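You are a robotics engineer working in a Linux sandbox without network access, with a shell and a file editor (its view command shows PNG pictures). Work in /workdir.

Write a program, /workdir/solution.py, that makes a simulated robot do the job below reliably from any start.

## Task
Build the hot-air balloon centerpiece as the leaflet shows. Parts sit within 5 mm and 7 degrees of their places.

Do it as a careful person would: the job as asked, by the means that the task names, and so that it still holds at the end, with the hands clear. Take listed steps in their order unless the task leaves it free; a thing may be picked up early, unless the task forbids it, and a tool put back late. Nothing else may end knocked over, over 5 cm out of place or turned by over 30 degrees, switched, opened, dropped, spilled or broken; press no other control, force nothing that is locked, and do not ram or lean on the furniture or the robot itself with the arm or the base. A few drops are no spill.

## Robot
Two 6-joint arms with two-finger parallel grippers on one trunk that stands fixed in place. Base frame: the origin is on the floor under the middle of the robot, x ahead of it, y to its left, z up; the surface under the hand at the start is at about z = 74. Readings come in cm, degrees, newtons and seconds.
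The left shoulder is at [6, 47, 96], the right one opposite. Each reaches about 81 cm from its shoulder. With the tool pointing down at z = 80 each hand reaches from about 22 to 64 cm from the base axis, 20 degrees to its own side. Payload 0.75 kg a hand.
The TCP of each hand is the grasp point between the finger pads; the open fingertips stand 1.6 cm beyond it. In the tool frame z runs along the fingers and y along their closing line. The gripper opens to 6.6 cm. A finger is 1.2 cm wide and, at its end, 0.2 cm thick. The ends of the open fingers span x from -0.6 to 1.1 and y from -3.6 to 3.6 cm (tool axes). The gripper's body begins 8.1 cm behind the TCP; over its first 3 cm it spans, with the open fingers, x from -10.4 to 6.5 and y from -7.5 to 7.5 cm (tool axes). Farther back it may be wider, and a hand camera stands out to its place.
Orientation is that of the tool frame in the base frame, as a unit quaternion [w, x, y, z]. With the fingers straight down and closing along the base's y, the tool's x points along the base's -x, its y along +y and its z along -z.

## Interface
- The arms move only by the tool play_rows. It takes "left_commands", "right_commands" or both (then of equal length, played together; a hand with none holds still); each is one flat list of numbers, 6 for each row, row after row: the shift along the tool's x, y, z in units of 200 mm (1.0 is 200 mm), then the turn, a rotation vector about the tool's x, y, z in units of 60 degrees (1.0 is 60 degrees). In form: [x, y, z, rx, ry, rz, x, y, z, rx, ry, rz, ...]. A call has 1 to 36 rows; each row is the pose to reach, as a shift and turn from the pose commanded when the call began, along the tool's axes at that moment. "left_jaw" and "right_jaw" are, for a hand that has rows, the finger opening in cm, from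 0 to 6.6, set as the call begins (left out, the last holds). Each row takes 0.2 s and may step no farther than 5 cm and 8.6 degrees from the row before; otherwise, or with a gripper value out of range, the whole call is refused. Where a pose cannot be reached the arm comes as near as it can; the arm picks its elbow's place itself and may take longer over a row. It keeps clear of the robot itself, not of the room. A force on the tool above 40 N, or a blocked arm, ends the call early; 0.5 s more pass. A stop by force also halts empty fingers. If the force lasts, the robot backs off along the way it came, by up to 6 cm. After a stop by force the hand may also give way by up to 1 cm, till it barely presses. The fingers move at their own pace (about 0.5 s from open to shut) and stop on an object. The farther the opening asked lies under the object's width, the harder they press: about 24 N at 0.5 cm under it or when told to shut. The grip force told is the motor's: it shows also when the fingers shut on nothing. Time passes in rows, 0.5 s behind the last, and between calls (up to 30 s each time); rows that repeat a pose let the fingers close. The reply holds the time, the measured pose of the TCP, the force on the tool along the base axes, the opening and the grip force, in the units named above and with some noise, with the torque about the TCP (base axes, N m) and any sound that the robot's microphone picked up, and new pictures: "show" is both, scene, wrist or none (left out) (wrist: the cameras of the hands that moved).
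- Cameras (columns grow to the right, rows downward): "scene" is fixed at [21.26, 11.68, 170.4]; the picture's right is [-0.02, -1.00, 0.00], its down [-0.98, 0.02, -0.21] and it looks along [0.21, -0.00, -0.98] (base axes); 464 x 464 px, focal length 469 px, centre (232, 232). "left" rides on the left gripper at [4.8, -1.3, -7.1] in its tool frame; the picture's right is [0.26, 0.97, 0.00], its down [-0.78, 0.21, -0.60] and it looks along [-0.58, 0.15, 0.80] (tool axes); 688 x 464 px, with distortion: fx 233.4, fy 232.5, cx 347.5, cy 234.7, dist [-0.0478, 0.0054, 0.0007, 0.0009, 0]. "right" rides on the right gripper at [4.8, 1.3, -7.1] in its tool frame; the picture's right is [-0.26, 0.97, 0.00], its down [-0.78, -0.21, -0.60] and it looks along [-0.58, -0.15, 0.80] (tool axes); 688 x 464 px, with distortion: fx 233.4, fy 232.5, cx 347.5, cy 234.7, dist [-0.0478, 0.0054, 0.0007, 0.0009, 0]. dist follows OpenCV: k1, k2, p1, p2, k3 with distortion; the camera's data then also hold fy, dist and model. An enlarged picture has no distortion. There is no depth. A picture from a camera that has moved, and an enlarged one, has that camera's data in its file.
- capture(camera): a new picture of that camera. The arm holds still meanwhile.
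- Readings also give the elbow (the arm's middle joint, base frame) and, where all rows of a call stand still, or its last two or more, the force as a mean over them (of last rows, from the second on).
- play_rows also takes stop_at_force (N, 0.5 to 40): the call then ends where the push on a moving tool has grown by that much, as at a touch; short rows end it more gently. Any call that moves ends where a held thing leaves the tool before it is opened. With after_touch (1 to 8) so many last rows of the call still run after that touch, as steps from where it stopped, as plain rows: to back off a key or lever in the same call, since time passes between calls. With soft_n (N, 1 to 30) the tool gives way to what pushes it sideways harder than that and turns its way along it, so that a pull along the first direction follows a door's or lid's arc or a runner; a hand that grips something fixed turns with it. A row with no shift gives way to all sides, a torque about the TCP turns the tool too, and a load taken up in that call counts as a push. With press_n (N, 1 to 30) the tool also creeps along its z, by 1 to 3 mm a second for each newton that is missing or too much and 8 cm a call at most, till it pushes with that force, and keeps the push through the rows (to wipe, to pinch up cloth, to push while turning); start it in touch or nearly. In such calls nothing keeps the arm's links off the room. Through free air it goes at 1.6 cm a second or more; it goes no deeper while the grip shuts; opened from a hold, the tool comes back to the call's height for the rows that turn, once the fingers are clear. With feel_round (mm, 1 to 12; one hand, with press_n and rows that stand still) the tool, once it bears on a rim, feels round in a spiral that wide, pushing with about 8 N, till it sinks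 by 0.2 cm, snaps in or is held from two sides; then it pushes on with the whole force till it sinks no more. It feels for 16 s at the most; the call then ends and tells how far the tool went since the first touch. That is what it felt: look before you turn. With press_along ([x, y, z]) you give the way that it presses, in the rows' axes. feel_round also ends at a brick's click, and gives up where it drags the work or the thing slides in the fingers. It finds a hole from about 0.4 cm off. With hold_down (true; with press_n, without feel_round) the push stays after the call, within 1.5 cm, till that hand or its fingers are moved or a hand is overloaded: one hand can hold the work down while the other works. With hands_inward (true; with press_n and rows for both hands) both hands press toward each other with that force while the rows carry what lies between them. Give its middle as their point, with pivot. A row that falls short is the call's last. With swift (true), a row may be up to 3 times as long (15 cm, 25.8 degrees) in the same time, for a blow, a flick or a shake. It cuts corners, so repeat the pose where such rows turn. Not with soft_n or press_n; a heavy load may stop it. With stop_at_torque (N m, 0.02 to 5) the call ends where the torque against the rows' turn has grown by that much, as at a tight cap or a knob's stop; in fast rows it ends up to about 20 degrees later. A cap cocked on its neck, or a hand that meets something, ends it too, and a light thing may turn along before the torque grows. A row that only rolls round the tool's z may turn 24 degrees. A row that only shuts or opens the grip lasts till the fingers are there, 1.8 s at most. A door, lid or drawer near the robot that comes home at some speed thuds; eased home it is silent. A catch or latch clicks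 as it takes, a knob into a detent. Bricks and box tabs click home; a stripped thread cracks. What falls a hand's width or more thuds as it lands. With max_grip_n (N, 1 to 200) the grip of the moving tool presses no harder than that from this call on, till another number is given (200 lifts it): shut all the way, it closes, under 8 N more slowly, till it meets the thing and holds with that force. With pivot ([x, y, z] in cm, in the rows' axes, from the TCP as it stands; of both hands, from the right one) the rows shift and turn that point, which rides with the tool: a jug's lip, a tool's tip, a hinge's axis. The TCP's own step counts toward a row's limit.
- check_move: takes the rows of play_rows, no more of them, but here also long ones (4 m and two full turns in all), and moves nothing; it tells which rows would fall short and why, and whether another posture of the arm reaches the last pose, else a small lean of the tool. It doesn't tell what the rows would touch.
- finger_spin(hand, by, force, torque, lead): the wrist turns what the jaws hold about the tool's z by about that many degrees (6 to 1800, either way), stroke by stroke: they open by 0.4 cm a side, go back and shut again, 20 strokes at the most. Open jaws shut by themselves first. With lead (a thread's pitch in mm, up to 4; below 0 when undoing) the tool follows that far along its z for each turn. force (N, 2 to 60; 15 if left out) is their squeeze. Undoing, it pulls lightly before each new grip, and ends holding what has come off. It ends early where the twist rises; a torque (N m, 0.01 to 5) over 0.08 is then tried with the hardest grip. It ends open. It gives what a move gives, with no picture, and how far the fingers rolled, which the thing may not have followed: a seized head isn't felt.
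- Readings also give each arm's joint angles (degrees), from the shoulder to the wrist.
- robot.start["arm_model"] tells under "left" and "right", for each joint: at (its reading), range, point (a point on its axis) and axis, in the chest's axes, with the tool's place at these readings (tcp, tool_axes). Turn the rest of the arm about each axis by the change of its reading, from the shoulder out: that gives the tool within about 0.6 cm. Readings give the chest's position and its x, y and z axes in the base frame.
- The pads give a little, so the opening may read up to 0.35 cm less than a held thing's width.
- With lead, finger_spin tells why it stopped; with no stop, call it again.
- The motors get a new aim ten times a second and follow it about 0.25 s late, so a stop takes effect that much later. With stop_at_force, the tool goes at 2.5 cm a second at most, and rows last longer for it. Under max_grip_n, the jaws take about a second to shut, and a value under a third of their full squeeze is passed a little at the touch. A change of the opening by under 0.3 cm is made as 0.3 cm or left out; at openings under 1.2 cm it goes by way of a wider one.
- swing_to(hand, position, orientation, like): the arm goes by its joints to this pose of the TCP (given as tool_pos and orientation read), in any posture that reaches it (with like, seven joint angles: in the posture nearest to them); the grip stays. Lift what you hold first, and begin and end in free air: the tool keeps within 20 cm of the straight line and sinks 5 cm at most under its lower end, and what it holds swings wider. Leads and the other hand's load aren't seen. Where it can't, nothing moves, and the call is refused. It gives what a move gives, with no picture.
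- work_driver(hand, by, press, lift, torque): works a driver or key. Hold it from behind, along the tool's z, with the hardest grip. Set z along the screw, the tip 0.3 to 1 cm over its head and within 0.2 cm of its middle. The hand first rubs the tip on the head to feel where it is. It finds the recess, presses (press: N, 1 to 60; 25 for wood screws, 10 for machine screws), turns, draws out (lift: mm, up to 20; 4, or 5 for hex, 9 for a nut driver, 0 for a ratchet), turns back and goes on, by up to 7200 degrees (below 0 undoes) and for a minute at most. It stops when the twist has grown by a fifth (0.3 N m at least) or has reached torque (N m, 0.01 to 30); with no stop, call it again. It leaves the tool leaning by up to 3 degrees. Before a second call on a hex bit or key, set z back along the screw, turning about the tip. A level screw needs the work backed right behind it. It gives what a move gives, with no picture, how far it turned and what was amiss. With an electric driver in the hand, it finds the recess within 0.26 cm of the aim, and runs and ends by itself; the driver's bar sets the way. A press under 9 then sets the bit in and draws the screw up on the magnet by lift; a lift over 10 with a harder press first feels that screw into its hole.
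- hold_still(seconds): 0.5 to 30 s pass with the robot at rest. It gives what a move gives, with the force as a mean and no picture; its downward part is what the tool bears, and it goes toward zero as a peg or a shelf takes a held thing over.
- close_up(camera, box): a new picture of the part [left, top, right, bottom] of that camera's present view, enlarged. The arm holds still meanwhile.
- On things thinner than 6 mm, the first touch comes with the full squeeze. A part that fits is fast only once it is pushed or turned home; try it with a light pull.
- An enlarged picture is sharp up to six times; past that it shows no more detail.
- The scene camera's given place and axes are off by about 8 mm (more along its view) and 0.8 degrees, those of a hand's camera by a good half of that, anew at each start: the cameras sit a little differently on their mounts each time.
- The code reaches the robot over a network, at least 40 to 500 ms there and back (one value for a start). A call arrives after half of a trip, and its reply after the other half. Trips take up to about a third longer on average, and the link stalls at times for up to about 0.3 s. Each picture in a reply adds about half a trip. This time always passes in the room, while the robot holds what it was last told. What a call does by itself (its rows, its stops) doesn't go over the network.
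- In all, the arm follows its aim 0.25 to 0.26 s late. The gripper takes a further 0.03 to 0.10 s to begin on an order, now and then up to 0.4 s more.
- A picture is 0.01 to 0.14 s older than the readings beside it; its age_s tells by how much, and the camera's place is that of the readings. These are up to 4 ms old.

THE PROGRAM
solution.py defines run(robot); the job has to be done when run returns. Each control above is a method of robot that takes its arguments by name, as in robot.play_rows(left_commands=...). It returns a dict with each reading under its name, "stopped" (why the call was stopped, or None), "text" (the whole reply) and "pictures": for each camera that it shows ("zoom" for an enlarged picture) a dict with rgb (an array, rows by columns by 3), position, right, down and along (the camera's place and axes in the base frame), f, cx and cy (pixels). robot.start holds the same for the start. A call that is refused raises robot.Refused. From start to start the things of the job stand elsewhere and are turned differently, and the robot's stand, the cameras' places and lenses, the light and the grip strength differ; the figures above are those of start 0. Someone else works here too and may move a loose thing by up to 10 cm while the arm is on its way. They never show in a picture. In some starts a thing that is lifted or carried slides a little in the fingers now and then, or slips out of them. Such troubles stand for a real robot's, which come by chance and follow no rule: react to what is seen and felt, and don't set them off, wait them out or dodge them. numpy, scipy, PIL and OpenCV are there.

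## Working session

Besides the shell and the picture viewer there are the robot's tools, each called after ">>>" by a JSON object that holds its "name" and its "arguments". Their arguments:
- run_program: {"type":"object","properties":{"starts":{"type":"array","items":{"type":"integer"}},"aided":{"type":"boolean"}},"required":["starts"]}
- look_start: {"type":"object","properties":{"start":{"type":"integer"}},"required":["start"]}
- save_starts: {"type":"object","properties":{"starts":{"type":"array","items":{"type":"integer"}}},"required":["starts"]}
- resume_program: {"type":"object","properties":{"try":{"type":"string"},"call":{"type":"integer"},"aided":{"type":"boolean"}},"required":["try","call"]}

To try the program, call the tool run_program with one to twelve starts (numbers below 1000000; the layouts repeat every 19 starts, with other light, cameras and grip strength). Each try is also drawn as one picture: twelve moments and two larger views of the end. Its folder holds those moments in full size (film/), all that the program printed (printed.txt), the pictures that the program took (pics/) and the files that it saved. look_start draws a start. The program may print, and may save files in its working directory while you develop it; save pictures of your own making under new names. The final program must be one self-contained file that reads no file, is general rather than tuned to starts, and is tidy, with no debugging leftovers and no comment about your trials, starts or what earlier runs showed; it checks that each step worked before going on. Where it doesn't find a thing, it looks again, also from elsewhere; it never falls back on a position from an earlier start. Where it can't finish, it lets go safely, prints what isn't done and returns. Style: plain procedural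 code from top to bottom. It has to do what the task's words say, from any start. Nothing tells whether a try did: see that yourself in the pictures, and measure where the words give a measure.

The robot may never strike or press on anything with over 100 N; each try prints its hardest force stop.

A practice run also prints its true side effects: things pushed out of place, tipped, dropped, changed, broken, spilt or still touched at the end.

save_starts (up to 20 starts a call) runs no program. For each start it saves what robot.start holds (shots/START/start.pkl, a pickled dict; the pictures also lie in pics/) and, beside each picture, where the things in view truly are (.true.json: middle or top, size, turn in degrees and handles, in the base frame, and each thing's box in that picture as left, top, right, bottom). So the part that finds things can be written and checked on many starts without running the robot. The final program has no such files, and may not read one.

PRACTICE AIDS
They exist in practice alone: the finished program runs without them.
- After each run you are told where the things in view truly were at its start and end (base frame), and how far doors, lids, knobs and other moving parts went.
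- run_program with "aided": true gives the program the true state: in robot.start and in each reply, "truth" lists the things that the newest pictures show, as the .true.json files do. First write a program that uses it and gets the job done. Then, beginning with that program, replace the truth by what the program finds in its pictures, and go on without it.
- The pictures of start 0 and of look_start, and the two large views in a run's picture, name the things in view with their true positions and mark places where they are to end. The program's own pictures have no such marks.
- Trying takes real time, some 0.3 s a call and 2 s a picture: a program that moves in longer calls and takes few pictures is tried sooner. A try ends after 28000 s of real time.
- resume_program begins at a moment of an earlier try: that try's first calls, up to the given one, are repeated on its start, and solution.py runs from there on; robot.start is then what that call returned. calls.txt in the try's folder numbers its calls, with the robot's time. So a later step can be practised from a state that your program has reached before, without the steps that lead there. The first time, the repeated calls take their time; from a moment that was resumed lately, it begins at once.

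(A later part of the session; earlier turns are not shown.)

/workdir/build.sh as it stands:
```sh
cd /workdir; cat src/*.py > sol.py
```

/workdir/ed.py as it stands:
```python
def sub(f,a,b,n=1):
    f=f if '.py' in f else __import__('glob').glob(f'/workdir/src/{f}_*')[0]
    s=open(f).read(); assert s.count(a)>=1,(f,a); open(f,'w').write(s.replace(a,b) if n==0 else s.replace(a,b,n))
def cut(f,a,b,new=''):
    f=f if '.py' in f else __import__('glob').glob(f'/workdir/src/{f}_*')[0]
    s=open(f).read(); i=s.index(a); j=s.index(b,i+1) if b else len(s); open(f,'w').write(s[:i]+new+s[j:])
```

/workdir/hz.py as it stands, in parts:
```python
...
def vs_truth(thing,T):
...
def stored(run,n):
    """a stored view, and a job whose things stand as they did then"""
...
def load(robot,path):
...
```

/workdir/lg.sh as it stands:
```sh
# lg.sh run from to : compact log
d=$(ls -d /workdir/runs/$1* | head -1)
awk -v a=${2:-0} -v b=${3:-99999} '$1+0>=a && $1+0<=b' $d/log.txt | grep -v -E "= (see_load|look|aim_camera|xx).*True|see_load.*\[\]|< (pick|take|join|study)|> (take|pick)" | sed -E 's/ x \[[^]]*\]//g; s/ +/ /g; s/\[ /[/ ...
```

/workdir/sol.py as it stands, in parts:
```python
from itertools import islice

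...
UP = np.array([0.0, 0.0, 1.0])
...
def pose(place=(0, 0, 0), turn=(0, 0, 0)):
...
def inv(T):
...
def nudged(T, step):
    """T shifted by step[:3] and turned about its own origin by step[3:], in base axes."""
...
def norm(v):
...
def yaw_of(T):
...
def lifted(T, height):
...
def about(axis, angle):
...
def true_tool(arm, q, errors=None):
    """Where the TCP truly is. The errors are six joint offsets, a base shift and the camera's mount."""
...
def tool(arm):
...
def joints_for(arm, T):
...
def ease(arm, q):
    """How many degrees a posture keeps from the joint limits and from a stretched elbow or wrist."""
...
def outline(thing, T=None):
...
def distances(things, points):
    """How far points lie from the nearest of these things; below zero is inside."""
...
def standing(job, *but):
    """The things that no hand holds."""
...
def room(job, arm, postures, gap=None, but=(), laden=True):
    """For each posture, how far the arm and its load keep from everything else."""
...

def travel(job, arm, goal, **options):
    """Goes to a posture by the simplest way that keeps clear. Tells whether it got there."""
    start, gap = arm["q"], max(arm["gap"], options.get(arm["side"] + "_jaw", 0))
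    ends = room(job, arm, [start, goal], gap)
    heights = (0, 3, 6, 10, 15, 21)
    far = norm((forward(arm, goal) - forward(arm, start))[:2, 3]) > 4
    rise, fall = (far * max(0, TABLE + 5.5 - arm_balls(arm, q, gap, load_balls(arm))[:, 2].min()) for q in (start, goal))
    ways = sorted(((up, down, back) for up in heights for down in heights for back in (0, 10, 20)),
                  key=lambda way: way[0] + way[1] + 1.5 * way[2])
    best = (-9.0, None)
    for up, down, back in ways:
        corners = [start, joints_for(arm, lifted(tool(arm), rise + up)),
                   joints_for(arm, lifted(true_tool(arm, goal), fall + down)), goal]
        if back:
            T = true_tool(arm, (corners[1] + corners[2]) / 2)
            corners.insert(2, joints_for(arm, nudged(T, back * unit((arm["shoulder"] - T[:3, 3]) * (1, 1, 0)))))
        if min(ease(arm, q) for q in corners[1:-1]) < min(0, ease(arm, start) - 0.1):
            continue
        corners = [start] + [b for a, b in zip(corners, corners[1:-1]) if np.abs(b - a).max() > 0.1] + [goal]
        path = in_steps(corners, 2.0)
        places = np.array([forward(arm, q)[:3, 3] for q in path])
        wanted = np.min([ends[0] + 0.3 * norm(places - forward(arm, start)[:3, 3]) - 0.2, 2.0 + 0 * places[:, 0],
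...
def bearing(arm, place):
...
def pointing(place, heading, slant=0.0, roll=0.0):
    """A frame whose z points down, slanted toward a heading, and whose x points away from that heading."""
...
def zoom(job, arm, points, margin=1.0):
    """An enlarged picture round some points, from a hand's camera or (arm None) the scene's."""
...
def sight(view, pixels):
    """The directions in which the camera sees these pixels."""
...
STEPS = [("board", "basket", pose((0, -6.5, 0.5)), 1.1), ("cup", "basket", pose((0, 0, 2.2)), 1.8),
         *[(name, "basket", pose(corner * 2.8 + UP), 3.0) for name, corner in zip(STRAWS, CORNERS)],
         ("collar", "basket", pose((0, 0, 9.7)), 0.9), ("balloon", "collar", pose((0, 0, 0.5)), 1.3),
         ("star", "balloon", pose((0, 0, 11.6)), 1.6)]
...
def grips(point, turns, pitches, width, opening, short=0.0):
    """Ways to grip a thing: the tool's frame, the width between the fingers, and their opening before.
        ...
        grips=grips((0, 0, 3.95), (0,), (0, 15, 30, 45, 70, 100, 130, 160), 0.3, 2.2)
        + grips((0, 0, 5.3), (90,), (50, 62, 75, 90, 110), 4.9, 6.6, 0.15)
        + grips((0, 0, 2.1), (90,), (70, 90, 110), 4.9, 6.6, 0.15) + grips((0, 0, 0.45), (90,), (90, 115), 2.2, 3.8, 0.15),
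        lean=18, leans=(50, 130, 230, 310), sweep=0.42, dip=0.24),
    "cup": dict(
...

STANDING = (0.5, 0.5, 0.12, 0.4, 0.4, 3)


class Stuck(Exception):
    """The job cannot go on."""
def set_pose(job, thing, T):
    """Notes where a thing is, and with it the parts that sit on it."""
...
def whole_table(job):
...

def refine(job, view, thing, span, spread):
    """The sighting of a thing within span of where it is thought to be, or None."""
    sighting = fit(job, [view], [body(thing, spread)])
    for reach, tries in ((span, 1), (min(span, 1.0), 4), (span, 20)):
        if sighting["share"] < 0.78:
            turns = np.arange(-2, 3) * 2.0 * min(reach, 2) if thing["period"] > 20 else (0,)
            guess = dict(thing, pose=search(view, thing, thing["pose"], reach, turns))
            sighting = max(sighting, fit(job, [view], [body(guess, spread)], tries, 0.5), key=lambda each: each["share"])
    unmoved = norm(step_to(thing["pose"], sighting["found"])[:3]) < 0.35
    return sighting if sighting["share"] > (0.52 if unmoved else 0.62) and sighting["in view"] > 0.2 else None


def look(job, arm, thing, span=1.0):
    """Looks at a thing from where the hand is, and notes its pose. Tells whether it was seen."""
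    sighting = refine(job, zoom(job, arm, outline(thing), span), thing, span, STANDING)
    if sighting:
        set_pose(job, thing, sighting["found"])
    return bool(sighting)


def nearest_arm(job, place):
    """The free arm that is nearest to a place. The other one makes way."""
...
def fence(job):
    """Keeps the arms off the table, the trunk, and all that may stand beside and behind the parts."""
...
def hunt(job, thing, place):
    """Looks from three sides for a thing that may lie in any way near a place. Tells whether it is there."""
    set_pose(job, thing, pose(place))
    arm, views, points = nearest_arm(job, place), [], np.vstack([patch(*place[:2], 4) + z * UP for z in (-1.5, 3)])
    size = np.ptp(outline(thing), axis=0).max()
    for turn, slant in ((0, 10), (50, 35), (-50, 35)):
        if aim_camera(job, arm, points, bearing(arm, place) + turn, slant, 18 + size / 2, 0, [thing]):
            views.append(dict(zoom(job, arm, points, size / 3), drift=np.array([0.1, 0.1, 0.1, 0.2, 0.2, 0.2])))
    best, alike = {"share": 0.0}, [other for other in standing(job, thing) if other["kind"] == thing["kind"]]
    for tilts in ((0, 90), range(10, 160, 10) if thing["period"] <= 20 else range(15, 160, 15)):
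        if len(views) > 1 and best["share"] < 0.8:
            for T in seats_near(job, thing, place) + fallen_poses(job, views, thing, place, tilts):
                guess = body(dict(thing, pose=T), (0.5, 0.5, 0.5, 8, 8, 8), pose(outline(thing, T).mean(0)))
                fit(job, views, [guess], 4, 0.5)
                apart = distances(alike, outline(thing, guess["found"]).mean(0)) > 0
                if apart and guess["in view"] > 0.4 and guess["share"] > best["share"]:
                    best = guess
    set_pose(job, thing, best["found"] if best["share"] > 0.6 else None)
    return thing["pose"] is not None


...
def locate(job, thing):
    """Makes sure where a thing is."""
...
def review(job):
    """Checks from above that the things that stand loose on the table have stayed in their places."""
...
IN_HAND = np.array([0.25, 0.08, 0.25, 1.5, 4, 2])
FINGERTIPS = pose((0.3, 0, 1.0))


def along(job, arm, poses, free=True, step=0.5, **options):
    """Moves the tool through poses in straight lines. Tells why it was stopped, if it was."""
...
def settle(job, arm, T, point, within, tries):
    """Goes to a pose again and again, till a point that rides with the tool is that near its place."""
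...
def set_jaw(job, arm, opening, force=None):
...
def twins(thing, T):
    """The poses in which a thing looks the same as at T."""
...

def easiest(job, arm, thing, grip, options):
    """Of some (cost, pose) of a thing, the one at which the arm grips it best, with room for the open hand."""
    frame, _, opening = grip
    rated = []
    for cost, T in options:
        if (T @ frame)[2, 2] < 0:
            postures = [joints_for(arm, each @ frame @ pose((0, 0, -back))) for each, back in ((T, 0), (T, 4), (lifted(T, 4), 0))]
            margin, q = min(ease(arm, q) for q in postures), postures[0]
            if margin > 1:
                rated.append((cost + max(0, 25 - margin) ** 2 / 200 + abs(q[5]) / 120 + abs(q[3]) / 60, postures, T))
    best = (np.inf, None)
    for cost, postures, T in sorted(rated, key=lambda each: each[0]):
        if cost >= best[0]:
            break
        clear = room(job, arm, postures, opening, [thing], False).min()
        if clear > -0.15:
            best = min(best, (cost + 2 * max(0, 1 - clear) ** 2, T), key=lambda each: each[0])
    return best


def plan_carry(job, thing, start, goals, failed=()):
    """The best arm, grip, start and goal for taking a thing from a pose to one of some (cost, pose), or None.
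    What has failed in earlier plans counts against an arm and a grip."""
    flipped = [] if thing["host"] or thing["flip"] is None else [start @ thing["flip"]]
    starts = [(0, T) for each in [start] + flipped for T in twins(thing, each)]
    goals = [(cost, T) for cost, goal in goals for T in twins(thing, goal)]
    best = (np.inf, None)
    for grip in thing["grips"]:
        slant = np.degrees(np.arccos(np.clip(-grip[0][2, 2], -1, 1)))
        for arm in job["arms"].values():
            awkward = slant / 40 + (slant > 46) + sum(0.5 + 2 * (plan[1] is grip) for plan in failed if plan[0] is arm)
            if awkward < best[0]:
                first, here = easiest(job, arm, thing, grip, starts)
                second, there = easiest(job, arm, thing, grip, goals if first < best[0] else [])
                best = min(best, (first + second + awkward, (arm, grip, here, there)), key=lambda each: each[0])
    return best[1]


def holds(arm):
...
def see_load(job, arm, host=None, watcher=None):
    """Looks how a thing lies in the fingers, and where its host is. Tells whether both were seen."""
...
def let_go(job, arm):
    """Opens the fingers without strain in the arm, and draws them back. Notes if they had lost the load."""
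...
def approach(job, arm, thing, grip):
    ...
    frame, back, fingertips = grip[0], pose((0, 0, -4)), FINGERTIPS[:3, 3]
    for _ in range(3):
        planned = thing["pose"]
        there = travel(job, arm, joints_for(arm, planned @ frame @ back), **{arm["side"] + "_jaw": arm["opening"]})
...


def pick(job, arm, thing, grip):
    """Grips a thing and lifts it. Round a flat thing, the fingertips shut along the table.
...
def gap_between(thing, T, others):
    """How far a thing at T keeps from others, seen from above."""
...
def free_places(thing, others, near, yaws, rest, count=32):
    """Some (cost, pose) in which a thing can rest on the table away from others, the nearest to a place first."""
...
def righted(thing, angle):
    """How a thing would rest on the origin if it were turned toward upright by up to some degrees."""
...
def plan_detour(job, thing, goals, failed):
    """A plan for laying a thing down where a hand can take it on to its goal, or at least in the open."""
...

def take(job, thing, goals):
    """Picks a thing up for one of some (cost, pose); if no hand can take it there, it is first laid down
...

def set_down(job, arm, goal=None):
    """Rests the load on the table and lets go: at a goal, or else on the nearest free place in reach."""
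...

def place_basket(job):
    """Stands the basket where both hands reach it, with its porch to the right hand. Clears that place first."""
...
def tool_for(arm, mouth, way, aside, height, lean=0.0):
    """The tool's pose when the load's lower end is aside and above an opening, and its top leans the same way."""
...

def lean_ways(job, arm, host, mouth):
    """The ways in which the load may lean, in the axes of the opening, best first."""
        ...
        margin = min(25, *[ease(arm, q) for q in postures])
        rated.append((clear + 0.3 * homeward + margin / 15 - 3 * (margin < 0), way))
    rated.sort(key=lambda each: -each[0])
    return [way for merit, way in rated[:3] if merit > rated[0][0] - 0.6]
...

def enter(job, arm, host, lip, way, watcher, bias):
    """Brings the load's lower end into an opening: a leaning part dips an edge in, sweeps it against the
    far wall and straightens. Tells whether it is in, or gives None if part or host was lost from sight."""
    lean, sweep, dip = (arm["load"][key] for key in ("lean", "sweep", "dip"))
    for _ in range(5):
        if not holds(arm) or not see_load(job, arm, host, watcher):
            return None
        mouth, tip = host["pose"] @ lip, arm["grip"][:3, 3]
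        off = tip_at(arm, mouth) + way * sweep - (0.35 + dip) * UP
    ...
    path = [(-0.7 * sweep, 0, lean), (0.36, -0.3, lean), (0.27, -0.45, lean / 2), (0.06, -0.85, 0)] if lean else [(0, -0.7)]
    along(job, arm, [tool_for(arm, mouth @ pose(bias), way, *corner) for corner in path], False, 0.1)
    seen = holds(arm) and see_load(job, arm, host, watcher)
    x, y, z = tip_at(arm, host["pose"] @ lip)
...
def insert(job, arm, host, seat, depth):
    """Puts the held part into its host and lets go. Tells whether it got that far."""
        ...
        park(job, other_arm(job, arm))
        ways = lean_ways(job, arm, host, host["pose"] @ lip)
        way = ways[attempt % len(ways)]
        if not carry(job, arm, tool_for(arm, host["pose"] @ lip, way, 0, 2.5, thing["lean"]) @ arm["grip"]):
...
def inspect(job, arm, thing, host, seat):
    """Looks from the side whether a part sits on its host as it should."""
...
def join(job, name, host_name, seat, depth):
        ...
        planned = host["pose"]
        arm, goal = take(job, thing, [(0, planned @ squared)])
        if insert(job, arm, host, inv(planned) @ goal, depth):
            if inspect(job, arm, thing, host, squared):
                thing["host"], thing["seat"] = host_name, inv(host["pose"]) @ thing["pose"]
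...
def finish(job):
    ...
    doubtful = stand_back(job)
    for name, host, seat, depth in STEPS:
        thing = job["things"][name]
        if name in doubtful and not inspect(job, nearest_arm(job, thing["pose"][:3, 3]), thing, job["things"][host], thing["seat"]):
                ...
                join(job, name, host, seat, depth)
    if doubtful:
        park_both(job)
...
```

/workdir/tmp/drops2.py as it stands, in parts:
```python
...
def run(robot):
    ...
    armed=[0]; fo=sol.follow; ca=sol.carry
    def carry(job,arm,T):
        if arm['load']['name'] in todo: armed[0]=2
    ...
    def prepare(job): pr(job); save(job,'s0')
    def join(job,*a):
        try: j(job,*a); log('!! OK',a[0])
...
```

```bash
cd /workdir; grep -l "stand_back  -> \[straw 1" runs/030*/log.txt; f=$(grep -l "stand_back  -> \[straw 1" runs/030*/log.txt); tail -12 $f | cut -c1-1500
```

```text
runs/030_start47/log.txt
 599 1577.6 = aim_camera left arr(98, 3) -51.96 66 33 0 [basket board cup ..] -> True  
 601 1585.0 = travel right [ 24.49   2.32 122.89  64.64  55.88 -25.97] -> True at [ 33.76 -17.75  96.52] F [0.3, 0.2, -1.3] gap 4.2 
 601 1585.0 = aim_camera right arr(98, 3) 57.03 66 33 0 [basket board cup ..] -> True  
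 602 1585.0 fit [210, 211] basket sh 0.80 vw 0.69 x [ 0.03 -0.05  0.05 -0.03 -0.22  0.06] err [0.22 0.15 0.09] yaw 0.2 tilt 0.3/0 | board sh 0.75 vw 1.00 x [-0.11  0.13 -0.06 -0.21  0.02  0.4 ] err [0.21 0.18 0.1 ] yaw -179.2 tilt 89.2/90 | cup sh 0.65 vw 0.62 x [-0.01 -0.05  0.01  0.05 -0.01 -0.  ] err [0.18 0.21 0.05] yaw 0.0 tilt 0.3/0 | straw 1 sh 0.26 vw 0.39 x [ 0.03 -0.01 -0.    0.02  0.05 -0.  ] err [ 0.57 -0.01  0.04] yaw 0.0 tilt 0.1/0 | straw 2 sh 0.81 vw 0.39 x [ 0.    0.03  0.   -0.03 -0.23 -0.01] err [ 0.21  0.23 -0.06] yaw 0.0 tilt 0.9/0 | straw 3 sh 0.83 vw 0.36 x [-0.05  0.05  0.   -0.03 -0.16  0.  ] err [ 0.25  0.19 -0.1 ] yaw 0.0 tilt 0.6/0 | straw 4 sh 0.82 vw 0.38 x [-0.03 -0.01  0.    0.04 -0.16 -0.01] err [ 0.2   0.14 -0.14] yaw 0.0 tilt 0.9/0 | collar sh 0.62 vw 0.44 x [-0.08  0.01  0.02 -0.05 -0.01  0.08] err [0.2  0.14 0.07] yaw 0.2 tilt 0.2/0 | balloon sh 0.90 vw 0.98 x [ 0.12 -0.07 -0.06  0.18  0.29 -0.34] err [ 0.21  0.24 -0.07] yaw 0.5 tilt 0.3/0 | star sh 0.87 vw 0.82 x [ 0.11 -0.03  0.03  0.06  0.15 -0.14] err [0.19 0.25 0.01] yaw 0.1 tilt 0.4/0
 602 1585.0 = stand_back  -> [straw 1]  [7.5s]
 603 1592.2 = travel left [-10.12 -10.83  98.16  -2.64  95.31  -1.2 ] -> True at [ 34.9   52.72 107.92] F [-1.9, -0.7, -0.1] gap 4.42 
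 604 1601.8 = travel right [ 55.48  12.04 113.76   0.14  25.26   2.  ] -> True at [32.6  -8.44 89.48] F [0.6, 1.4, -0.9] gap 4.2 
 604 1601.8 = aim_camera right arr(72, 3) 57.15 50 19.76 0 [straw 1 basket] -> True  [5.6s]
 605 1601.8 fit [212] straw 1 sh 0.93 vw 0.34 x [-0.24  0.16 -0.   -0.13 -0.21  0.  ] err [0.28 0.17 0.04] yaw 0.0 tilt 0.3/0 | basket sh 0.88 vw 0.64 x [ 0.01 -0.05 -0.02  0.06 -0.06  0.16] err [0.21 0.14 0.02] yaw 0.3 tilt 0.4/0
 605 1601.8 fit [212] straw 1 sh 0.93 vw 0.34 x [-0.24  0.16 -0.   -0.13 -0.21  0.  ] err [0.28 0.17 0.04] yaw 0.0 tilt 0.3/0 | basket sh 0.88 vw 0.64 x [ 0.01 -0.05 -0.02  0.06 -0.06  0.16] err [0.21 0.14 0.02] yaw 0.3 tilt 0.4/0
 605 1601.8 = inspect right straw 1 basket <[ 3.15 -2.82  1.01] y-1 t0> -> True  [6.1s]
 606 1608.6 = travel right [-10.92 -12.01  99.35  -2.77  93.67   7.1 ] -> True at [ 34.86 -53.19 107.83] F [-0.5, 0.3, -0.1] gap 4.2 
```

```bash
cd /workdir; python3 sm.py 029 400; for s in 29 30 31 32 33 34 35 36 37 38 39 43; do echo == $s; grep -E "> enter.* (basket <\[ 0.  -6.5)" runs/029_start$s/log.txt | cut -c1-130; done 2>/dev/null | head -60
```

```text
029_start29 | prep: down@54 locate@60 | s2: travelF@209
029_start30 | prep: pickF@45 locate@45 pickF@52 locate@52 pickF@60 locate@60 pickF@68 locate@68 pickF@75 locate@75 down@92 locate@98 down@118 locate@124 | board: enterF@188 enterF@206 enterF@218 enterF@238
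029_start31 | prep: down@51 locate@57 down@73 locate@79 | s2: travelF@242 travelF@242 travelF@242
029_start32 | prep: down@54 locate@60 | board: enterF@125 | s2: travelF@235 travelF@235
029_start33 | prep: down@53 locate@59 | board: slide[-0.02, 0.06, 0.44, -0.14, 0.24, 0.42]@112 enterF@123 | s2: travelF@228 travelF@228
029_start34 | prep: down@58 locate@64 | board: slide[-0.06, 0.09, 0.37, -0.29, -0.53, 0.11]@119
029_start35 | prep: down@57 locate@63 | s1: enterF@201
029_start36 | prep: down@54 locate@60 down@76 locate@82
029_start37 | prep: down@54 locate@60 | s4: enterF@322
029_start38 | prep: down@51 locate@57 | board: travelF@106
029_start39 | prep: down@52 locate@58 down@74 locate@80 down@98 locate@104 | s2: travelF@264
029_start43 | prep: down@53 locate@59 | s1: enterF@194 | s3: enterF@288 | collar: enterF@386
== 29
 112  296.5     > enter left basket <[ 0.  -6.5  1.6] y0 t0> [-0.64 -0.77  0.  ] right [0. 0. 0.]
== 30
 175  526.5     > enter left basket <[ 0.  -6.5  1.6] y0 t0> [0.64 0.77 0.  ] right [0. 0. 0.]
 189  550.6     > enter left basket <[ 0.  -6.5  1.6] y0 t0> [0.64 0.77 0.  ] right [-0.12  0.22  0.  ]
 207  580.4     > enter left basket <[ 0.  -6.5  1.6] y0 t0> [0.64 0.77 0.  ] right [-0.29  0.15 -0.14]
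 222  625.6     > enter left basket <[ 0.  -6.5  1.6] y0 t0> [-0.64 -0.77  0.  ] right [0. 0. 0.]
 239  654.4     > enter left basket <[ 0.  -6.5  1.6] y0 t0> [-0.64 -0.77  0.  ] right [-0.06  0.19 -0.14]
== 31
== 32
 112  297.9     > enter left basket <[ 0.  -6.5  1.6] y-0 t0> [-0.64 -0.77  0.  ] right [0. 0. 0.]
 126  323.2     > enter left basket <[ 0.  -6.5  1.6] y-0 t0> [-0.64 -0.77  0.  ] right [-0.17  0.06 -0.14]
== 33
 110  333.5     > enter left basket <[ 0.  -6.5  1.6] y-0 t0> [-0.64 -0.77  0.  ] right [0. 0. 0.]
 124  359.0     > enter left basket <[ 0.  -6.5  1.6] y-0 t0> [-0.64 -0.77  0.  ] right [-0.26  0.04  0.  ]
== 34
== 35
 119  319.5     > enter left basket <[ 0.  -6.5  1.6] y0 t0> [-0.64  0.77  0.  ] right [0. 0. 0.]
== 36
 134  348.2     > enter left basket <[ 0.  -6.5  1.6] y-0 t0> [-0.64 -0.77  0.  ] right [0. 0. 0.]
== 37
 113  327.1     > enter left basket <[ 0.  -6.5  1.6] y-0 t0> [-0.64 -0.77  0.  ] right [0. 0. 0.]
== 38
 107  310.2     > enter left basket <[ 0.  -6.5  1.6] y-0 t0> [-0.64 -0.77  0.  ] right [0. 0. 0.]
== 39
== 43
 109  294.2     > enter left basket <[ 0.  -6.5  1.6] y-0 t0> [-0.64 -0.77  0.  ] right [0. 0. 0.]
```

```bash
cd /workdir; sh lg.sh 029*start30 170 262 260 | grep -v -E "travel|set_jaw" | cut -c1-250 | head -70
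```

```text
170 = settle left <[52.23 13.33 80.21] y-89 t165> True at [52.28 13.28 80.15] F [0.7, -0.1, 0.2] gap 2.21 
171 fit [76] board 0.88 0.86 err [-0.23 0.01 0.03] yaw 0.8 tilt 0.1/0
171 = approach left board [<[-0.11 0. 5.52] y0 t165> 0.30 2.20] -> True 
173 along <[52.31 13.32 84.17] y-88 t165> miss [-0.2 0.06 -0.76 0.31 0.76 -0.28] at [52.1 13.39 83.41] F [-0.7, 0.2, -1.2] gap 0.29 
173 > insert left basket <[0. -6.5 0.5] y0 t0> 1.10
175 > enter left basket <[0. -6.5 1.6] y0 t0> [0.64 0.77 0.] right [0. 0. 0.]
177 fit [77, 78] board 0.68 0.68 err [-0.24 -0.06 -0.03] yaw 1.9 tilt 17.3/17 | basket 0.87 0.79 err [-0.34 -0.03 -0.07] yaw 0.8 tilt 0.1/0
180 = settle left <[32.45 -2.87 81.5] y178 t166> [1.4 0.02 5.2] 0.15 3 -> True at [32.31 -2.74 81.21] F [-0.4, -0.2, -0.6] gap 0.29 
182 fit [79, 80] board 0.61 0.68 err [-0.25 -0.07 0.01] yaw 2.0 tilt 18.3/18 | basket 0.94 0.55 err [-0.31 -0.02 -0.06] yaw 0.7 tilt 0.1/0
184 = settle left <[32.47 -2.87 81.21] y179 t166> [1.4 0.02 5.21] 0.07 8 -> True at [32.44 -2.89 81.18] F [0.5, -1.7, -0.5] gap 0.29 
186 along <[31.36 -3.29 80.08] y-28 t165> miss [-0.02 -0.44 0.81 -0.85 -0.48 -0.59] at [31.34 -3.73 80.89] F [0.1, -0.2, 6.0] gap 0.29 
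188 fit [81, 82] board 0.68 0.75 err [-0.15 -0.08 -0.02] yaw 1.2 tilt 0.8/1 | basket 0.86 0.71 err [-0.31 -0.04 -0.08] yaw 0.8 tilt 0.1/0
188 < enter -> False 
189 along <[31.32 -3.78 83.44] y-33 t164> miss [-0.09 0.24 -0.88 0.88 0.57 -0.07] at [31.22 -3.54 82.56] F [0.6, -3.3, -1.5] gap 0.29 
189 > enter left basket <[0. -6.5 1.6] y0 t0> [0.64 0.77 0.] right [-0.12 0.22 0.]
191 fit [83, 84] board 0.69 0.67 err [-0.21 -0.04 -0.] yaw 1.1 tilt 1.1/1 | basket 0.89 0.83 err [-0.3 -0.06 -0.04] yaw 0.7 tilt 0.2/0
192 = settle left <[32.45 -2.86 81.54] y-172 t166> [1.46 0.01 5.17] 0.15 3 -> True at [32.48 -2.78 81.45] F [0.9, -1.1, 0.1] gap 0.29 
194 fit [85, 86] board 0.67 0.68 err [-0.26 -0.03 -0.05] yaw 1.8 tilt 17.8/18 | basket 0.93 0.57 err [-0.32 -0.04 -0.07] yaw 0.8 tilt 0.1/0
202 = settle left <[32.46 -2.88 81.19] y-174 t166> [1.48 0.02 5.17] 0.07 8 -> True at [32.44 -2.72 80.95] F [-0.2, 0.9, -1.4] gap 0.29 
204 along <[31.36 -3.04 80.06] y-29 t164> miss [0.33 -0.19 0.84 -0.73 -0.26 -0.15] at [31.68 -3.24 80.89] F [0.0, 1.0, 3.6] gap 0.29 
206 fit [87, 88] board 0.60 0.73 err [-0.22 -0.07 0.02] yaw 0.7 tilt 0.8/1 | basket 0.91 0.78 err [-0.31 -0.01 -0.06] yaw 0.7 tilt 0.1/0
206 < enter -> False 
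207 along <[31.64 -3.26 83.44] y-33 t163> miss [-0.18 0.19 -0.41 0.4 0.6 0.15] at [31.46 -3.06 83.02] F [-0.2, -0.6, -0.8] gap 0.29 
207 > enter left basket <[0. -6.5 1.6] y0 t0> [0.64 0.77 0.] right [-0.29 0.15 -0.14]
209 fit [89, 90] board 0.73 0.67 err [-0.22 -0.02 0.04] yaw 0.9 tilt 0.6/0 | basket 0.86 0.92 err [-0.3 -0.05 -0.05] yaw 0.7 tilt 0.2/0
210 = settle left <[32.43 -2.86 81.55] y-173 t165> [1.45 0.02 5.19] 0.15 3 -> True at [32.47 -2.76 81.65] F [0.5, -0.4, -0.3] gap 0.29 
212 fit [91, 92] board 0.63 0.68 err [-0.27 -0.03 -0.06] yaw 2.0 tilt 17.9/18 | basket 0.93 0.58 err [-0.33 -0.03 -0.07] yaw 0.8 tilt 0.1/0
214 = settle left <[32.45 -2.88 81.19] y-175 t166> [1.48 0.02 5.17] 0.07 8 -> True at [32.41 -2.9 81.17] F [-1.1, 0.5, -0.4] gap 0.29 
216 along <[31.17 -3.02 79.92] y-29 t164> miss [-0.01 -0.55 0.96 -1.28 -0.27 -0.66] at [31.16 -3.57 80.88] F [0.0, -1.8, 6.9] gap 0.29 
218 fit [93, 94] board 0.68 0.75 err [-0.14 -0.1 -0.05] yaw 1.2 tilt 1.1/1 | basket 0.88 0.71 err [-0.32 -0.03 -0.04] yaw 0.8 tilt 0.3/0
218 < enter -> False 
219 along <[31.12 -3.59 83.52] y-36 t163> miss [-0.04 0.18 -0.3 0.37 0.23 -0.11] at [31.08 -3.41 83.23] F [-1.1, 0.4, -0.8] gap 0.29 
222 > enter left basket <[0. -6.5 1.6] y0 t0> [-0.64 -0.77 0.] right [0. 0. 0.]
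224 fit [95, 96] board 0.72 0.75 err [-0.19 -0.11 -0.04] yaw 2.5 tilt 17.8/18 | basket 0.92 0.99 err [-0.29 -0.09 -0.06] yaw 0.8 tilt 0.2/0
227 = settle left <[30.12 -3.8 81.51] y22 t148> [1.54 0.03 5.19] 0.15 3 -> True at [30.08 -3.85 81.49] F [1.1, -2.7, -0.1] gap 0.29 
229 fit [97, 98] board 0.70 0.81 err [-0.15 -0.04 0.] yaw 1.8 tilt 18.0/18 | basket 0.85 0.97 err [-0.27 -0.04 -0.11] yaw 0.8 tilt 0.3/0
234 = settle left <[30.12 -3.75 81.17] y23 t148> [1.53 0.02 5.2] 0.07 8 -> True at [30.14 -3.72 81.22] F [0.8, -1.9, -0.2] gap 0.29 
236 along <[31.24 -3.33 80.06] y-29 t163> miss [-0.02 -0.25 0.84 -0.75 -0.51 0.16] at [31.22 -3.58 80.91] F [-1.9, 4.1, 2.6] gap 0.29 
238 fit [99, 100] board 0.68 0.80 err [-0.14 -0.03 -0.01] yaw 1.2 tilt 1.2/1 | basket 0.81 0.72 err [-0.25 -0.03 -0.08] yaw 0.9 tilt 0.3/0
238 < enter -> False 
239 along <[31.2 -3.62 83.45] y-31 t162> miss [0.08 0.06 0.04 -0.03 -0.13 0.2] at [31.28 -3.56 83.5] F [0.4, -1.7, -0.6] gap 0.29 
239 > enter left basket <[0. -6.5 1.6] y0 t0> [-0.64 -0.77 0.] right [-0.06 0.19 -0.14]
241 fit [101, 102] board 0.73 0.75 err [-0.16 -0.02 0.03] yaw 0.2 tilt 1.3/1 | basket 0.90 0.94 err [-0.28 -0.05 -0.05] yaw 0.8 tilt 0.3/0
244 = settle left <[30.1 -3.75 81.5] y22 t148> [1.52 0.03 5.19] 0.15 3 -> True at [30.1 -3.9 81.4] F [0.7, -1.5, -0.6] gap 0.29 
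246 fit [103, 104] board 0.70 0.81 err [-0.13 -0.08 0.05] yaw 1.7 tilt 18.3/19 | basket 0.85 0.97 err [-0.26 -0.05 -0.07] yaw 0.7 tilt 0.3/0
247 = settle left <[30.12 -3.74 81.2] y22 t148> [1.54 0.02 5.19] 0.07 8 -> True at [30.14 -3.72 81.12] F [-0.1, 1.9, -0.2] gap 0.29 
249 along <[31.28 -3.13 79.95] y-29 t163> miss [-0.06 -0.03 0.08 -0.13 -0.22 0.02] at [31.22 -3.16 80.04] F [-1.4, 0.3, -0.2] gap 0.29 
251 fit [105, 106] board 0.68 0.66 err [-0.16 -0.1 -0.06] yaw 0.8 tilt 1.0/1 | basket 0.84 0.69 err [-0.24 -0.08 -0.05] yaw 0.2 tilt 0.4/0
251 < enter -> True 
252 along <[31.23 -3.23 79.72] y-30 t163> miss [0.05 -0.03 0.18 -0.14 -0.21 0.14] at [31.28 -3.26 79.9] F [0.3, 0.2, 0.0] gap 0.29 
252 = lower left basket <[0. -6.5 1.6] y0 t0> 1.10 right -> True 
255 = let_go left -> None at [30.42 -2.64 84.6] F [0.1, -1.3, -0.4] gap 2.2 
255 < insert -> True [28.1s]
258 fit [107] board 0.88 0.82 err [-0.13 -0.12 -0.01] yaw 0.3 tilt 0.4/0 | basket 0.94 0.88 err [-0.17 -0.02 -0.03] yaw 0.6 tilt 0.2/0
258 fit [107] board 0.87 0.81 err [-0.13 -0.13 -0.02] yaw 0.3 tilt 0.4/0 | basket 0.94 0.88 err [-0.17 -0.02 -0.03] yaw 0.6 tilt 0.2/0
258 = inspect left board basket <[0. -6.5 0.5] y0 t0> -> True 
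258 SAVED s1 call 258
258 > join cup basket <[0. 0. 2.2] y0 t0> 1.80
260 fit [108] cup 0.98 1.00 err [-0.32 0.46 -0.] tilt 0.1/0
261 fit [109] collar 0.28 1.00 err [0.27 0.02 -0.01] yaw -1.0 tilt 0.0/0
261 fit [109] collar 1.00 1.00 err [-0.29 0.59 -0.02] yaw -1.0 tilt 0.2/0
262 = plan_carry cup ('right', '<[0.11 -0. 3.97] y180 t165>', 4.2, '<[37.19 -9.07 74.] y-107 t0>', '<[34.54 2.4 76.16] y-109 t0>') [1.4s]
```

```bash
cd /workdir; cp -r src tmp/src_bak_1800; cat > tmp/e1.py <<'E'
import sys; sys.path.insert(0,'/workdir')
from ed import *
# grips
cut('50','        + grips((0, 0, 5.3), (90,)','        lean=18, leans=(50','''        + grips((0, 0, 4.7), (90,), (50, 62), 4.9, 6.6, 0.15) + grips((0, 0, 5.1), (90,), (75, 90), 4.9, 6.6, 0.15)
        + grips((0, 0, 1.9), (90,), (70, 90), 4.9, 6.6, 0.15) + grips((0, 0, 0.45), (90,), (90,), 2.2, 3.8, 0.15)
        + grips((0, 0, 5.55), (90,), (110,), 4.9, 6.6, 0.15) + grips((0, 0, 2.3), (90,), (110,), 4.9, 6.6, 0.15),
''')
# travel
sub('35','''def travel(job, arm, goal, **options):''','''def raised(arm, q, height):
    """A posture higher up. If the wrist cannot keep the tool's turn there, it stays as it is."""
    higher = joints_for(arm, lifted(true_tool(arm, q), height))
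    return higher if ease(arm, higher) >= min(0, ease(arm, q) - 0.1) else np.r_[higher[:3], q[3:]]


def travel(job, arm, goal, **options):''')
sub('35','''        corners = [start, joints_for(arm, lifted(tool(arm), rise + up)),
                   joints_for(arm, lifted(true_tool(arm, goal), fall + down)), goal]
''','''        corners = [start, raised(arm, start, rise + up), raised(arm, goal, fall + down), goal]
''')
# look
sub('70','''STANDING = (0.5, 0.5, 0.12, 0.4, 0.4, 3)
''','''STANDING = (0.5, 0.5, 0.12, 0.4, 0.4, 3)
LEANING = (0.3, 0.3, 0.12, 4, 4, 3)
''')
sub('70','''def refine(job, view''','''def taken(job, thing, T):
    """Whether another thing of its kind is known to be where a thing would be at T."""
    alike = [other for other in standing(job, thing) if other["kind"] == thing["kind"]]
    return distances(alike, outline(thing, T).mean(0)) <= 0


def refine(job, view''')
sub('70','''    return sighting if sighting["share"] > (0.52 if unmoved else 0.62) and sighting["in view"] > 0.2 else None
''','''    clear = sighting["share"] > (0.52 if unmoved else 0.62) and sighting["in view"] > 0.2
    return sighting if clear and not taken(job, thing, sighting["found"]) else None
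''')
sub('70','''    sighting = refine(job, zoom(job, arm, outline(thing), span), thing, span, STANDING)
''','''    view = zoom(job, arm, outline(thing), span)
    sighting = refine(job, view, thing, span, STANDING) or refine(job, view, thing, 0.5, LEANING)
''')
sub('75','''    best, alike = {"share": 0.0}, [other for other in standing(job, thing) if other["kind"] == thing["kind"]]
''','''    best = {"share": 0.0}
''')
sub('75','''                apart = distances(alike, outline(thing, guess["found"]).mean(0)) > 0
                if apart and guess["in view"] > 0.4 and guess["share"] > best["share"]:
''','''                if guess["in view"] > 0.4 and guess["share"] > best["share"] and not taken(job, thing, guess["found"]):
''')
# set_down
cut('80','def set_down(','def place_basket','''def carry_aside(job, arm):
    """Takes the load over a free place where it can rest, in its usual way if that can be. Gives its pose there."""
    thing, grip = arm["load"], (inv(arm["grip"]), arm["width"], arm["opening"])
    set_pose(job, thing, tool(arm) @ arm["grip"])
    for rest in either_way(thing, thing["rest"]) + [righted(thing, angle) for angle in (90, 45, 0)]:
        places = free_places(thing, standing(job), thing["pose"][:3, 3], range(0, 360, 45), rest, 200)
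        T = easiest(job, arm, thing, grip, places)[1]
        if T is not None and holds(arm) and carry(job, arm, lifted(T, 2)):
            return T
    return tool(arm) @ arm["grip"]


def set_down(job, arm, goal=None):
    """Rests the load on the table and lets go: at a goal, or else on a free place nearby."""
    if goal is None or not carry(job, arm, lifted(goal, 2)):
        goal = carry_aside(job, arm)
    if holds(arm):
        see_load(job, arm)
        along(job, arm, [lifted(goal, height) @ inv(arm["grip"]) for height in (1.0, -0.25)], False, 0.25)
    let_go(job, arm)


''')
sub('80','''def easiest(''','''def either_way(thing, T):
    """A pose, and the flipped one if a thing looks the same in that."""
    return [T] if thing["flip"] is None else [T, T @ thing["flip"]]


def easiest(''')
sub('80','''    flipped = [] if thing["host"] or thing["flip"] is None else [start @ thing["flip"]]
    starts = [(0, T) for each in [start] + flipped for T in twins(thing, each)]
''','''    starts = [(0, T) for each in ([start] if thing["host"] else either_way(thing, start)) for T in twins(thing, each)]
''')
# drag
cut('80','def take(job','def carry(job','''def drag(job, thing):
    """Draws a low thing toward the open under shut fingertips. Tells whether there was a way to do so."""
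    points, others, best = outline(thing), standing(job, thing), (-np.inf,)
    middle = points.mean(0) - 0.25 * UP
    for shift in [7 * about("z", angle)[:, 0] for angle in np.arange(12) * np.pi / 6]:
        gaps = [gap_between(thing, nudged(thing["pose"], shift * part), others) for part in (0, 0.3, 0.6, 1)]
        merit = min(gaps[-1], 5) - norm((middle + shift)[:2] - OPEN) / 2
        if np.ptp(points[:, 2]) > 3.8 or min(gaps) < min(gaps[0], 0.5) - 0.2:
            continue
        for arm, slant, turn in product(job["arms"].values(), (0, 20, 40), (0, 30, -30)):
            T = pointing(middle, bearing(arm, middle) + turn, slant) @ pose((-0.3, 0, -1.55))
            poses = [lifted(T, 4), T, nudged(T, shift), nudged(T, shift + 4 * UP)]
            postures = [joints_for(arm, lifted(each, 0.5)) for each in poses]
            if merit - slant / 40 > best[0] and min(ease(arm, q) for q in postures) > 1:
                if room(job, arm, postures, 0, [thing]).min() > -0.15:
                    best = (merit - slant / 40, arm, poses, shift)
    if len(best) == 1:
        return False
    _, arm, poses, shift = best
    if travel(job, arm, joints_for(arm, poses[0]), **{arm["side"] + "_jaw": 0}):
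        settle(job, arm, lifted(poses[1], 2.5), FINGERTIPS[:3, 3], 0.15, 3)
        along(job, arm, poses[1:], False, 0.25)
        set_pose(job, thing, nudged(thing["pose"], shift))
        set_jaw(job, arm, 4)
    return True


def take(job, thing, goals):
    """Picks a thing up for one of some (cost, pose); if no hand can take it there, it is first laid down
    or drawn elsewhere. Gives the arm that holds it and the pose chosen."""
    failed = []
    for _ in range(10):
        job["before"] = whole_table(job)
        fence(job)
        direct = plan_carry(job, thing, thing["pose"], goals, failed)
        plan = direct or plan_detour(job, thing, goals, failed)
        if plan:
            arm, grip, start, goal = plan
            set_pose(job, thing, start)
            if not pick(job, arm, thing, grip):
                failed.append(plan)
            elif direct:
                return arm, goal
            else:
                set_down(job, arm, goal)
        elif not drag(job, thing):
            raise Stuck("no hand can take the " + thing["kind"] + " to its place")
        if not plan or thing["dropped"] or not look(job, arm, thing):
            locate(job, thing)
    raise Stuck("I cannot pick up the " + thing["kind"])


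''')
sub('80','(38, 0)','OPEN',0)
sub('80','''FINGERTIPS = pose((0.3, 0, 1.0))
''','''FINGERTIPS = pose((0.3, 0, 1.0))
OPEN = (38, 0)  # the middle of the part of the table that both hands reach well
''')
sub('10','from itertools import islice','from itertools import islice, product')
# entry guard
sub('85','''def lean_ways(job, arm, host, mouth):''','''def can_enter(job, arm, mouth, way, depth):
    """Whether the hand can follow its load into an opening, as that now lies in the fingers."""
    postures = [joints_for(arm, tool_for(arm, mouth, way, 0, *at)) for at in ((0, arm["load"]["lean"]), (-depth, 0))]
    return min(ease(arm, q) for q in postures) > -8 and room(job, arm, postures, laden=False).min() > -1


def lean_ways(job, arm, host, mouth, depth):''')
sub('85','''        rated.append((clear + 0.3 * homeward + margin / 15 - 3 * (margin < 0), way))
''','''        if can_enter(job, arm, mouth, way, depth):
            rated.append((clear + 0.3 * homeward + margin / 15 - 3 * (margin < 0), way))
''')
sub('85','''def enter(job, arm, host, lip, way, watcher, bias):''','''def enter(job, arm, host, lip, depth, way, watcher, bias):''')
sub('85','''Tells whether it is in, or gives None if part or host was lost from sight."""''','''Tells whether it is in, or gives None if it is no use to go on this way."""''')
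sub('85','''        if not holds(arm) or not see_load(job, arm, host, watcher):
            return None
''','''        if not (holds(arm) and see_load(job, arm, host, watcher) and can_enter(job, arm, host["pose"] @ lip, way, depth)):
            return None
''')
sub('85','''    along(job, arm, [tool_for(arm, mouth @ pose(bias), way, *corner) for corner in path], False, 0.1)
''','''    if along(job, arm, [tool_for(arm, mouth @ pose(bias), way, *corner) for corner in path], False, 0.1):
        return None
''')
sub('85','''        ways = lean_ways(job, arm, host, host["pose"] @ lip)
''','''        ways = lean_ways(job, arm, host, host["pose"] @ lip, depth)
        if not ways:
            return False
''')
sub('85','enter(job, arm, host, lip, way, watcher, bias)\n','enter(job, arm, host, lip, depth, way, watcher, bias)\n')
# nominal seats
cut('85','def join(','        planned =','''def squared(job, host, seat):
    """A seat on a host, turned so that the part stands square to the basket whatever the host's turn."""
    return pose(turn=(0, 0, yaw_of(job["things"]["basket"]["pose"]) - yaw_of(host["pose"]))) @ seat


def join(job, name, host_name, seat, depth):
    """Does one step of the leaflet."""
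    thing, host = job["things"][name], job["things"][host_name]
    for _ in range(5):
        review(job)
''')
sub('85','planned @ squared)','planned @ squared(job, host, seat))')
sub('85','''inspect(job, arm, thing, host, squared)''','''inspect(job, arm, thing, host, squared(job, host, seat))''')
cut('90','    for name, host, seat, depth in STEPS:\n        thing','    if doubtful:','''    for name, host_name, seat, depth in [step for step in STEPS if step[0] in doubtful]:
        thing, host = job["things"][name], job["things"][host_name]
        if not inspect(job, nearest_arm(job, thing["pose"][:3, 3]), thing, host, squared(job, host, seat)):
            thing["host"] = None
            if name in ("board", "star"):
                locate(job, thing)
                join(job, name, host_name, seat, depth)
''')
E
python3 tmp/e1.py && sh build.sh && python3 -c "import sol" && cat tmp/p4.py; ls runs/030_start47/*.job runs/030_start46/*.job runs/030_start44/*.job
```

```text
import sys; sys.path.insert(0,'/workdir'); sys.path.insert(0,'/workdir/tmp')
from p2 import *
for st,k,name in CASES:
    job,s=get(st,k,name); th=job['things']; _,h,seat,_=steps[name]
    if name=='balloon': th['collar']['pose']=th['basket']['pose']@STEPS[-3][2]
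    g=th[h]['pose']@seat; t0=time.time(); print(st,name,end=': ')
    for n in range(3):
        d=plan_carry(job,s,s['pose'],[(0,g)]); p=d or plan_detour(job,s,[(0,g)],[])
        if not p: print('NONE',end=' '); break
        print('direct' if d else 'detour',p[0]['side'],short(p[1][0]),p[1][1],'' if d else short(p[3]),end=' | ')
        if d: break
        s['pose']=p[3]
    print(f'{time.time()-t0:.0f}s')
runs/030_start44/s0.job
runs/030_start44/s1.job
runs/030_start44/s2.job
runs/030_start44/s3.job
runs/030_start44/s4.job
runs/030_start44/s5.job
runs/030_start44/s6.job
runs/030_start44/s7.job
runs/030_start44/s8.job
runs/030_start44/s9.job
runs/030_start46/s0.job
runs/030_start46/s1.job
runs/030_start46/s2.job
runs/030_start46/s3.job
runs/030_start46/s4.job
runs/030_start46/s5.job
runs/030_start46/s6.job
runs/030_start46/s7.job
runs/030_start46/s8.job
runs/030_start46/stuck.job
runs/030_start47/s0.job
runs/030_start47/s1.job
runs/030_start47/s2.job
runs/030_start47/s3.job
runs/030_start47/s4.job
runs/030_start47/s5.job
runs/030_start47/s6.job
runs/030_start47/s7.job
runs/030_start47/s8.job
runs/030_start47/s9.job
```

```bash
cd /workdir; cat tmp/p2.py; cat > tmp/t1.py <<'E'
import sys; sys.path.insert(0,'/workdir')
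from hz import *
for n in (175,176,177,178,180,181):
    V,job=stored('030_start55',n); th=job['things']['straw 3']
    if n==175: P=th['pose']
    th['pose']=P
    job['arms']={}
    s=refine(job,V,th,2.0,STANDING); s2=refine(job,V,th,0.5,LEANING)
    print(n,s and (round(s['share'],2),vs_truth(th,s['found'])),'|',s2 and (round(s2['share'],2),vs_truth(th,s2['found'])))
E
python3 tmp/t1.py
```

```text
import sys; sys.path.insert(0,'/workdir')
from hz import *
steps={s[0]:s for s in STEPS}
CASES=[(4,3,'board'),(13,1,'board'),(15,3,'board'),(18,1,'board'),(20,3,'board'),(10,1,'board'),(14,2,'straw 1'),(19,3,'straw 2'),(4,2,'balloon')]
def get(st,k,name):
    job=load(None,f'runs/028_start{st}/s{k}.job'); th=job['things']
    for a in job['arms'].values():
        o=np.sign(a['shoulder'][1]); a['q']=joints_for(a, pointing(a["shoulder"] + (29, 6 * o, 12), 12 * o))
    fence(job); return job,th[name]
if __name__=='__main__':
  for st,k,name in CASES:
    job,s=get(st,k,name); th=job['things']
    _,h,seat,_=steps[name]; g=th[h]['pose']@seat
    print(st,name,short(s['pose']),'mid',outline(s).mean(0),'z',s['pose'][:3,2],'y',s['pose'][:3,1],'gap',distances(standing(job,s),outline(s)).min().round(1),'basket',short(th['basket']['pose']))
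    starts=[(0,T) for each in [s['pose']]+([s['pose']@s['flip']] if s['flip'] is not None else []) for T in twins(s,each)]
    for a in job['arms'].values():
        r=[(i,round(float(easiest(job,a,s,gr,starts)[0]),1),round(float(easiest(job,a,s,gr,[(0,T) for T in twins(s,g)])[0]),1)) for i,gr in enumerate(s['grips'])]
        print('   ',a['side'],[x for x in r if x[1]<99], 'goal ok:',[x[0] for x in r if x[2]<99])
175 None | (np.float64(0.71), 'err [-0.65  0.16 -0.06] yaw 0.0 tilt 1.9/4')
176 None | (np.float64(0.69), 'err [-0.62  0.16 -0.06] yaw 0.0 tilt 2.0/4')
177 None | (np.float64(0.67), 'err [-0.68  0.19 -0.03] yaw 0.0 tilt 1.6/4')
178 None | (np.float64(0.77), 'err [-0.7  -0.03 -0.  ] yaw 0.0 tilt 1.3/4')
180 None | (np.float64(0.67), 'err [-0.66  0.18 -0.04] yaw 0.0 tilt 1.8/4')
181 (np.float64(0.72), 'err [-0.73 -0.04  0.01] yaw 0.0 tilt 0.6/4') | (np.float64(0.83), 'err [-0.67 -0.04 -0.02] yaw 0.0 tilt 1.2/4')
```

```bash
cd /workdir; cat > tmp/t2.py <<'E'
import sys,glob; sys.path.insert(0,'/workdir')
from hz import *
def parked(job):
    for a in job['arms'].values():
        o=np.sign(a['shoulder'][1]); a['q']=joints_for(a, pointing(a["shoulder"] + (29, 6 * o, 12), 12 * o)); a['load']=None
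    fence(job)
for d in sorted(glob.glob('runs/029_start*'))[int(sys.argv[1])::2]:
    out=[]
    for k,(name,h,seat,depth) in enumerate(STEPS):
        try: job=load(None,f'{d}/s{k}.job')
        except FileNotFoundError: continue
        parked(job); th=job['things']; s=th[name]; host=th[h]
        p=plan_carry(job,s,s['pose'],[(0,host['pose']@squared(job,host,seat))])
        if not p: out.append(name+' NOPLAN'); continue
        arm,grip,_,goal=p; arm['load']=s; arm['grip']=inv(grip[0]); arm['gap']=grip[1]
        mouth=goal@pose(depth*UP); ways=lean_ways(job,arm,host,mouth,depth)
        vals=[]
        for way in ways:
            P=[joints_for(arm, tool_for(arm, mouth, way, 0, *at)) for at in ((0, s["lean"]), (-depth, 0))]
            vals.append((min(ease(arm,q) for q in P),room(job,arm,P,laden=False).min()))
        v=np.min(vals,0); out.append(f'{name[:2]+name[-1]} {len(ways)}:{v[0]:.0f}/{v[1]:.1f}')
    print(d[-7:],' '.join(out),flush=True)
E
(python3 tmp/t2.py 0 > tmp/o0.txt 2>&1 &) ; python3 tmp/t2.py 1; sleep 5; cat tmp/o0.txt
```

```text
start30 bod 3:11/1.5 cup 1:23/0.5 st1 3:26/3.3 st2 3:27/3.0 st3 3:22/2.8 st4 3:29/2.8 cor 1:24/1.8 ban 3:32/10.4 str 1:37/1.6
start32 bod 3:15/1.5 cup 1:26/0.5 st1 3:26/3.2 st2 3:25/3.1 st3 3:20/2.8 st4 3:31/2.8 cor 1:19/1.8 ban 3:36/10.4 str 1:33/1.6
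start34 bod 3:11/1.5 cup 1:31/0.5 st1 3:26/3.2 st2 3:27/3.0 st3 3:22/2.8 st4 3:30/2.8 cor 1:28/1.5 ban 3:30/10.4 str 1:37/1.6
start36 bod 3:11/1.5 cup 1:22/0.6 st1 3:15/3.2 st2 3:27/2.8 st3 3:22/2.7 st4 3:30/2.8 cor 1:21/1.8 ban 3:32/10.4 str 1:37/1.6
start38 bod 3:17/1.3 cup 1:20/0.6 st1 3:26/3.2 st2 3:26/3.2 st3 3:19/2.8 st4 3:31/2.8 cor 1:33/1.5 ban 3:38/10.4 str 1:34/1.6
start43 bod 3:16/1.5 cup 1:29/0.5 st1 3:25/3.2 st2 3:25/3.2 st3 3:19/2.8 st4 3:30/2.7 cor 1:18/1.8 ban 3:35/10.4 str 1:32/1.6
start29 bod 3:12/1.5 cup 1:22/0.6 st1 3:16/3.1 st2 3:28/3.0 st3 3:22/2.8 st4 3:30/2.8 cor 1:15/1.9 ban 3:33/10.4 str 1:39/1.6
start31 bod 3:13/1.5 cup 1:12/0.6 st1 3:28/3.2 st2 3:27/2.9 st3 3:21/2.8 st4 3:31/2.8 cor 1:16/1.8 ban 3:34/10.4 str 1:38/1.6
start33 bod 3:13/1.5 cup 1:21/0.6 st1 3:26/3.2 st2 3:27/2.9 st3 3:21/2.8 st4 3:31/2.8 cor 1:18/1.9 ban 3:36/10.4 str 1:37/1.6
start35 bod 3:16/1.5 cup 1:29/0.5 st1 3:25/3.1 st2 3:24/3.1 st3 3:18/2.8 st4 3:30/2.8 cor 1:18/1.8 ban 3:36/10.4 str 1:32/1.6
start37 bod 3:12/1.5 cup 1:23/0.6 st1 3:18/3.1 st2 3:29/2.9 st3 3:24/2.8 st4 3:32/2.6 cor 1:23/1.8 ban 3:30/10.4 str 1:41/1.6
start39 bod 3:17/1.5 cup 1:16/0.6 st1 3:25/3.2 st2 3:25/3.2 st3 3:18/2.8 st4 3:30/2.8 cor 1:26/1.7 ban 3:36/10.4 str 1:33/1.6
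```

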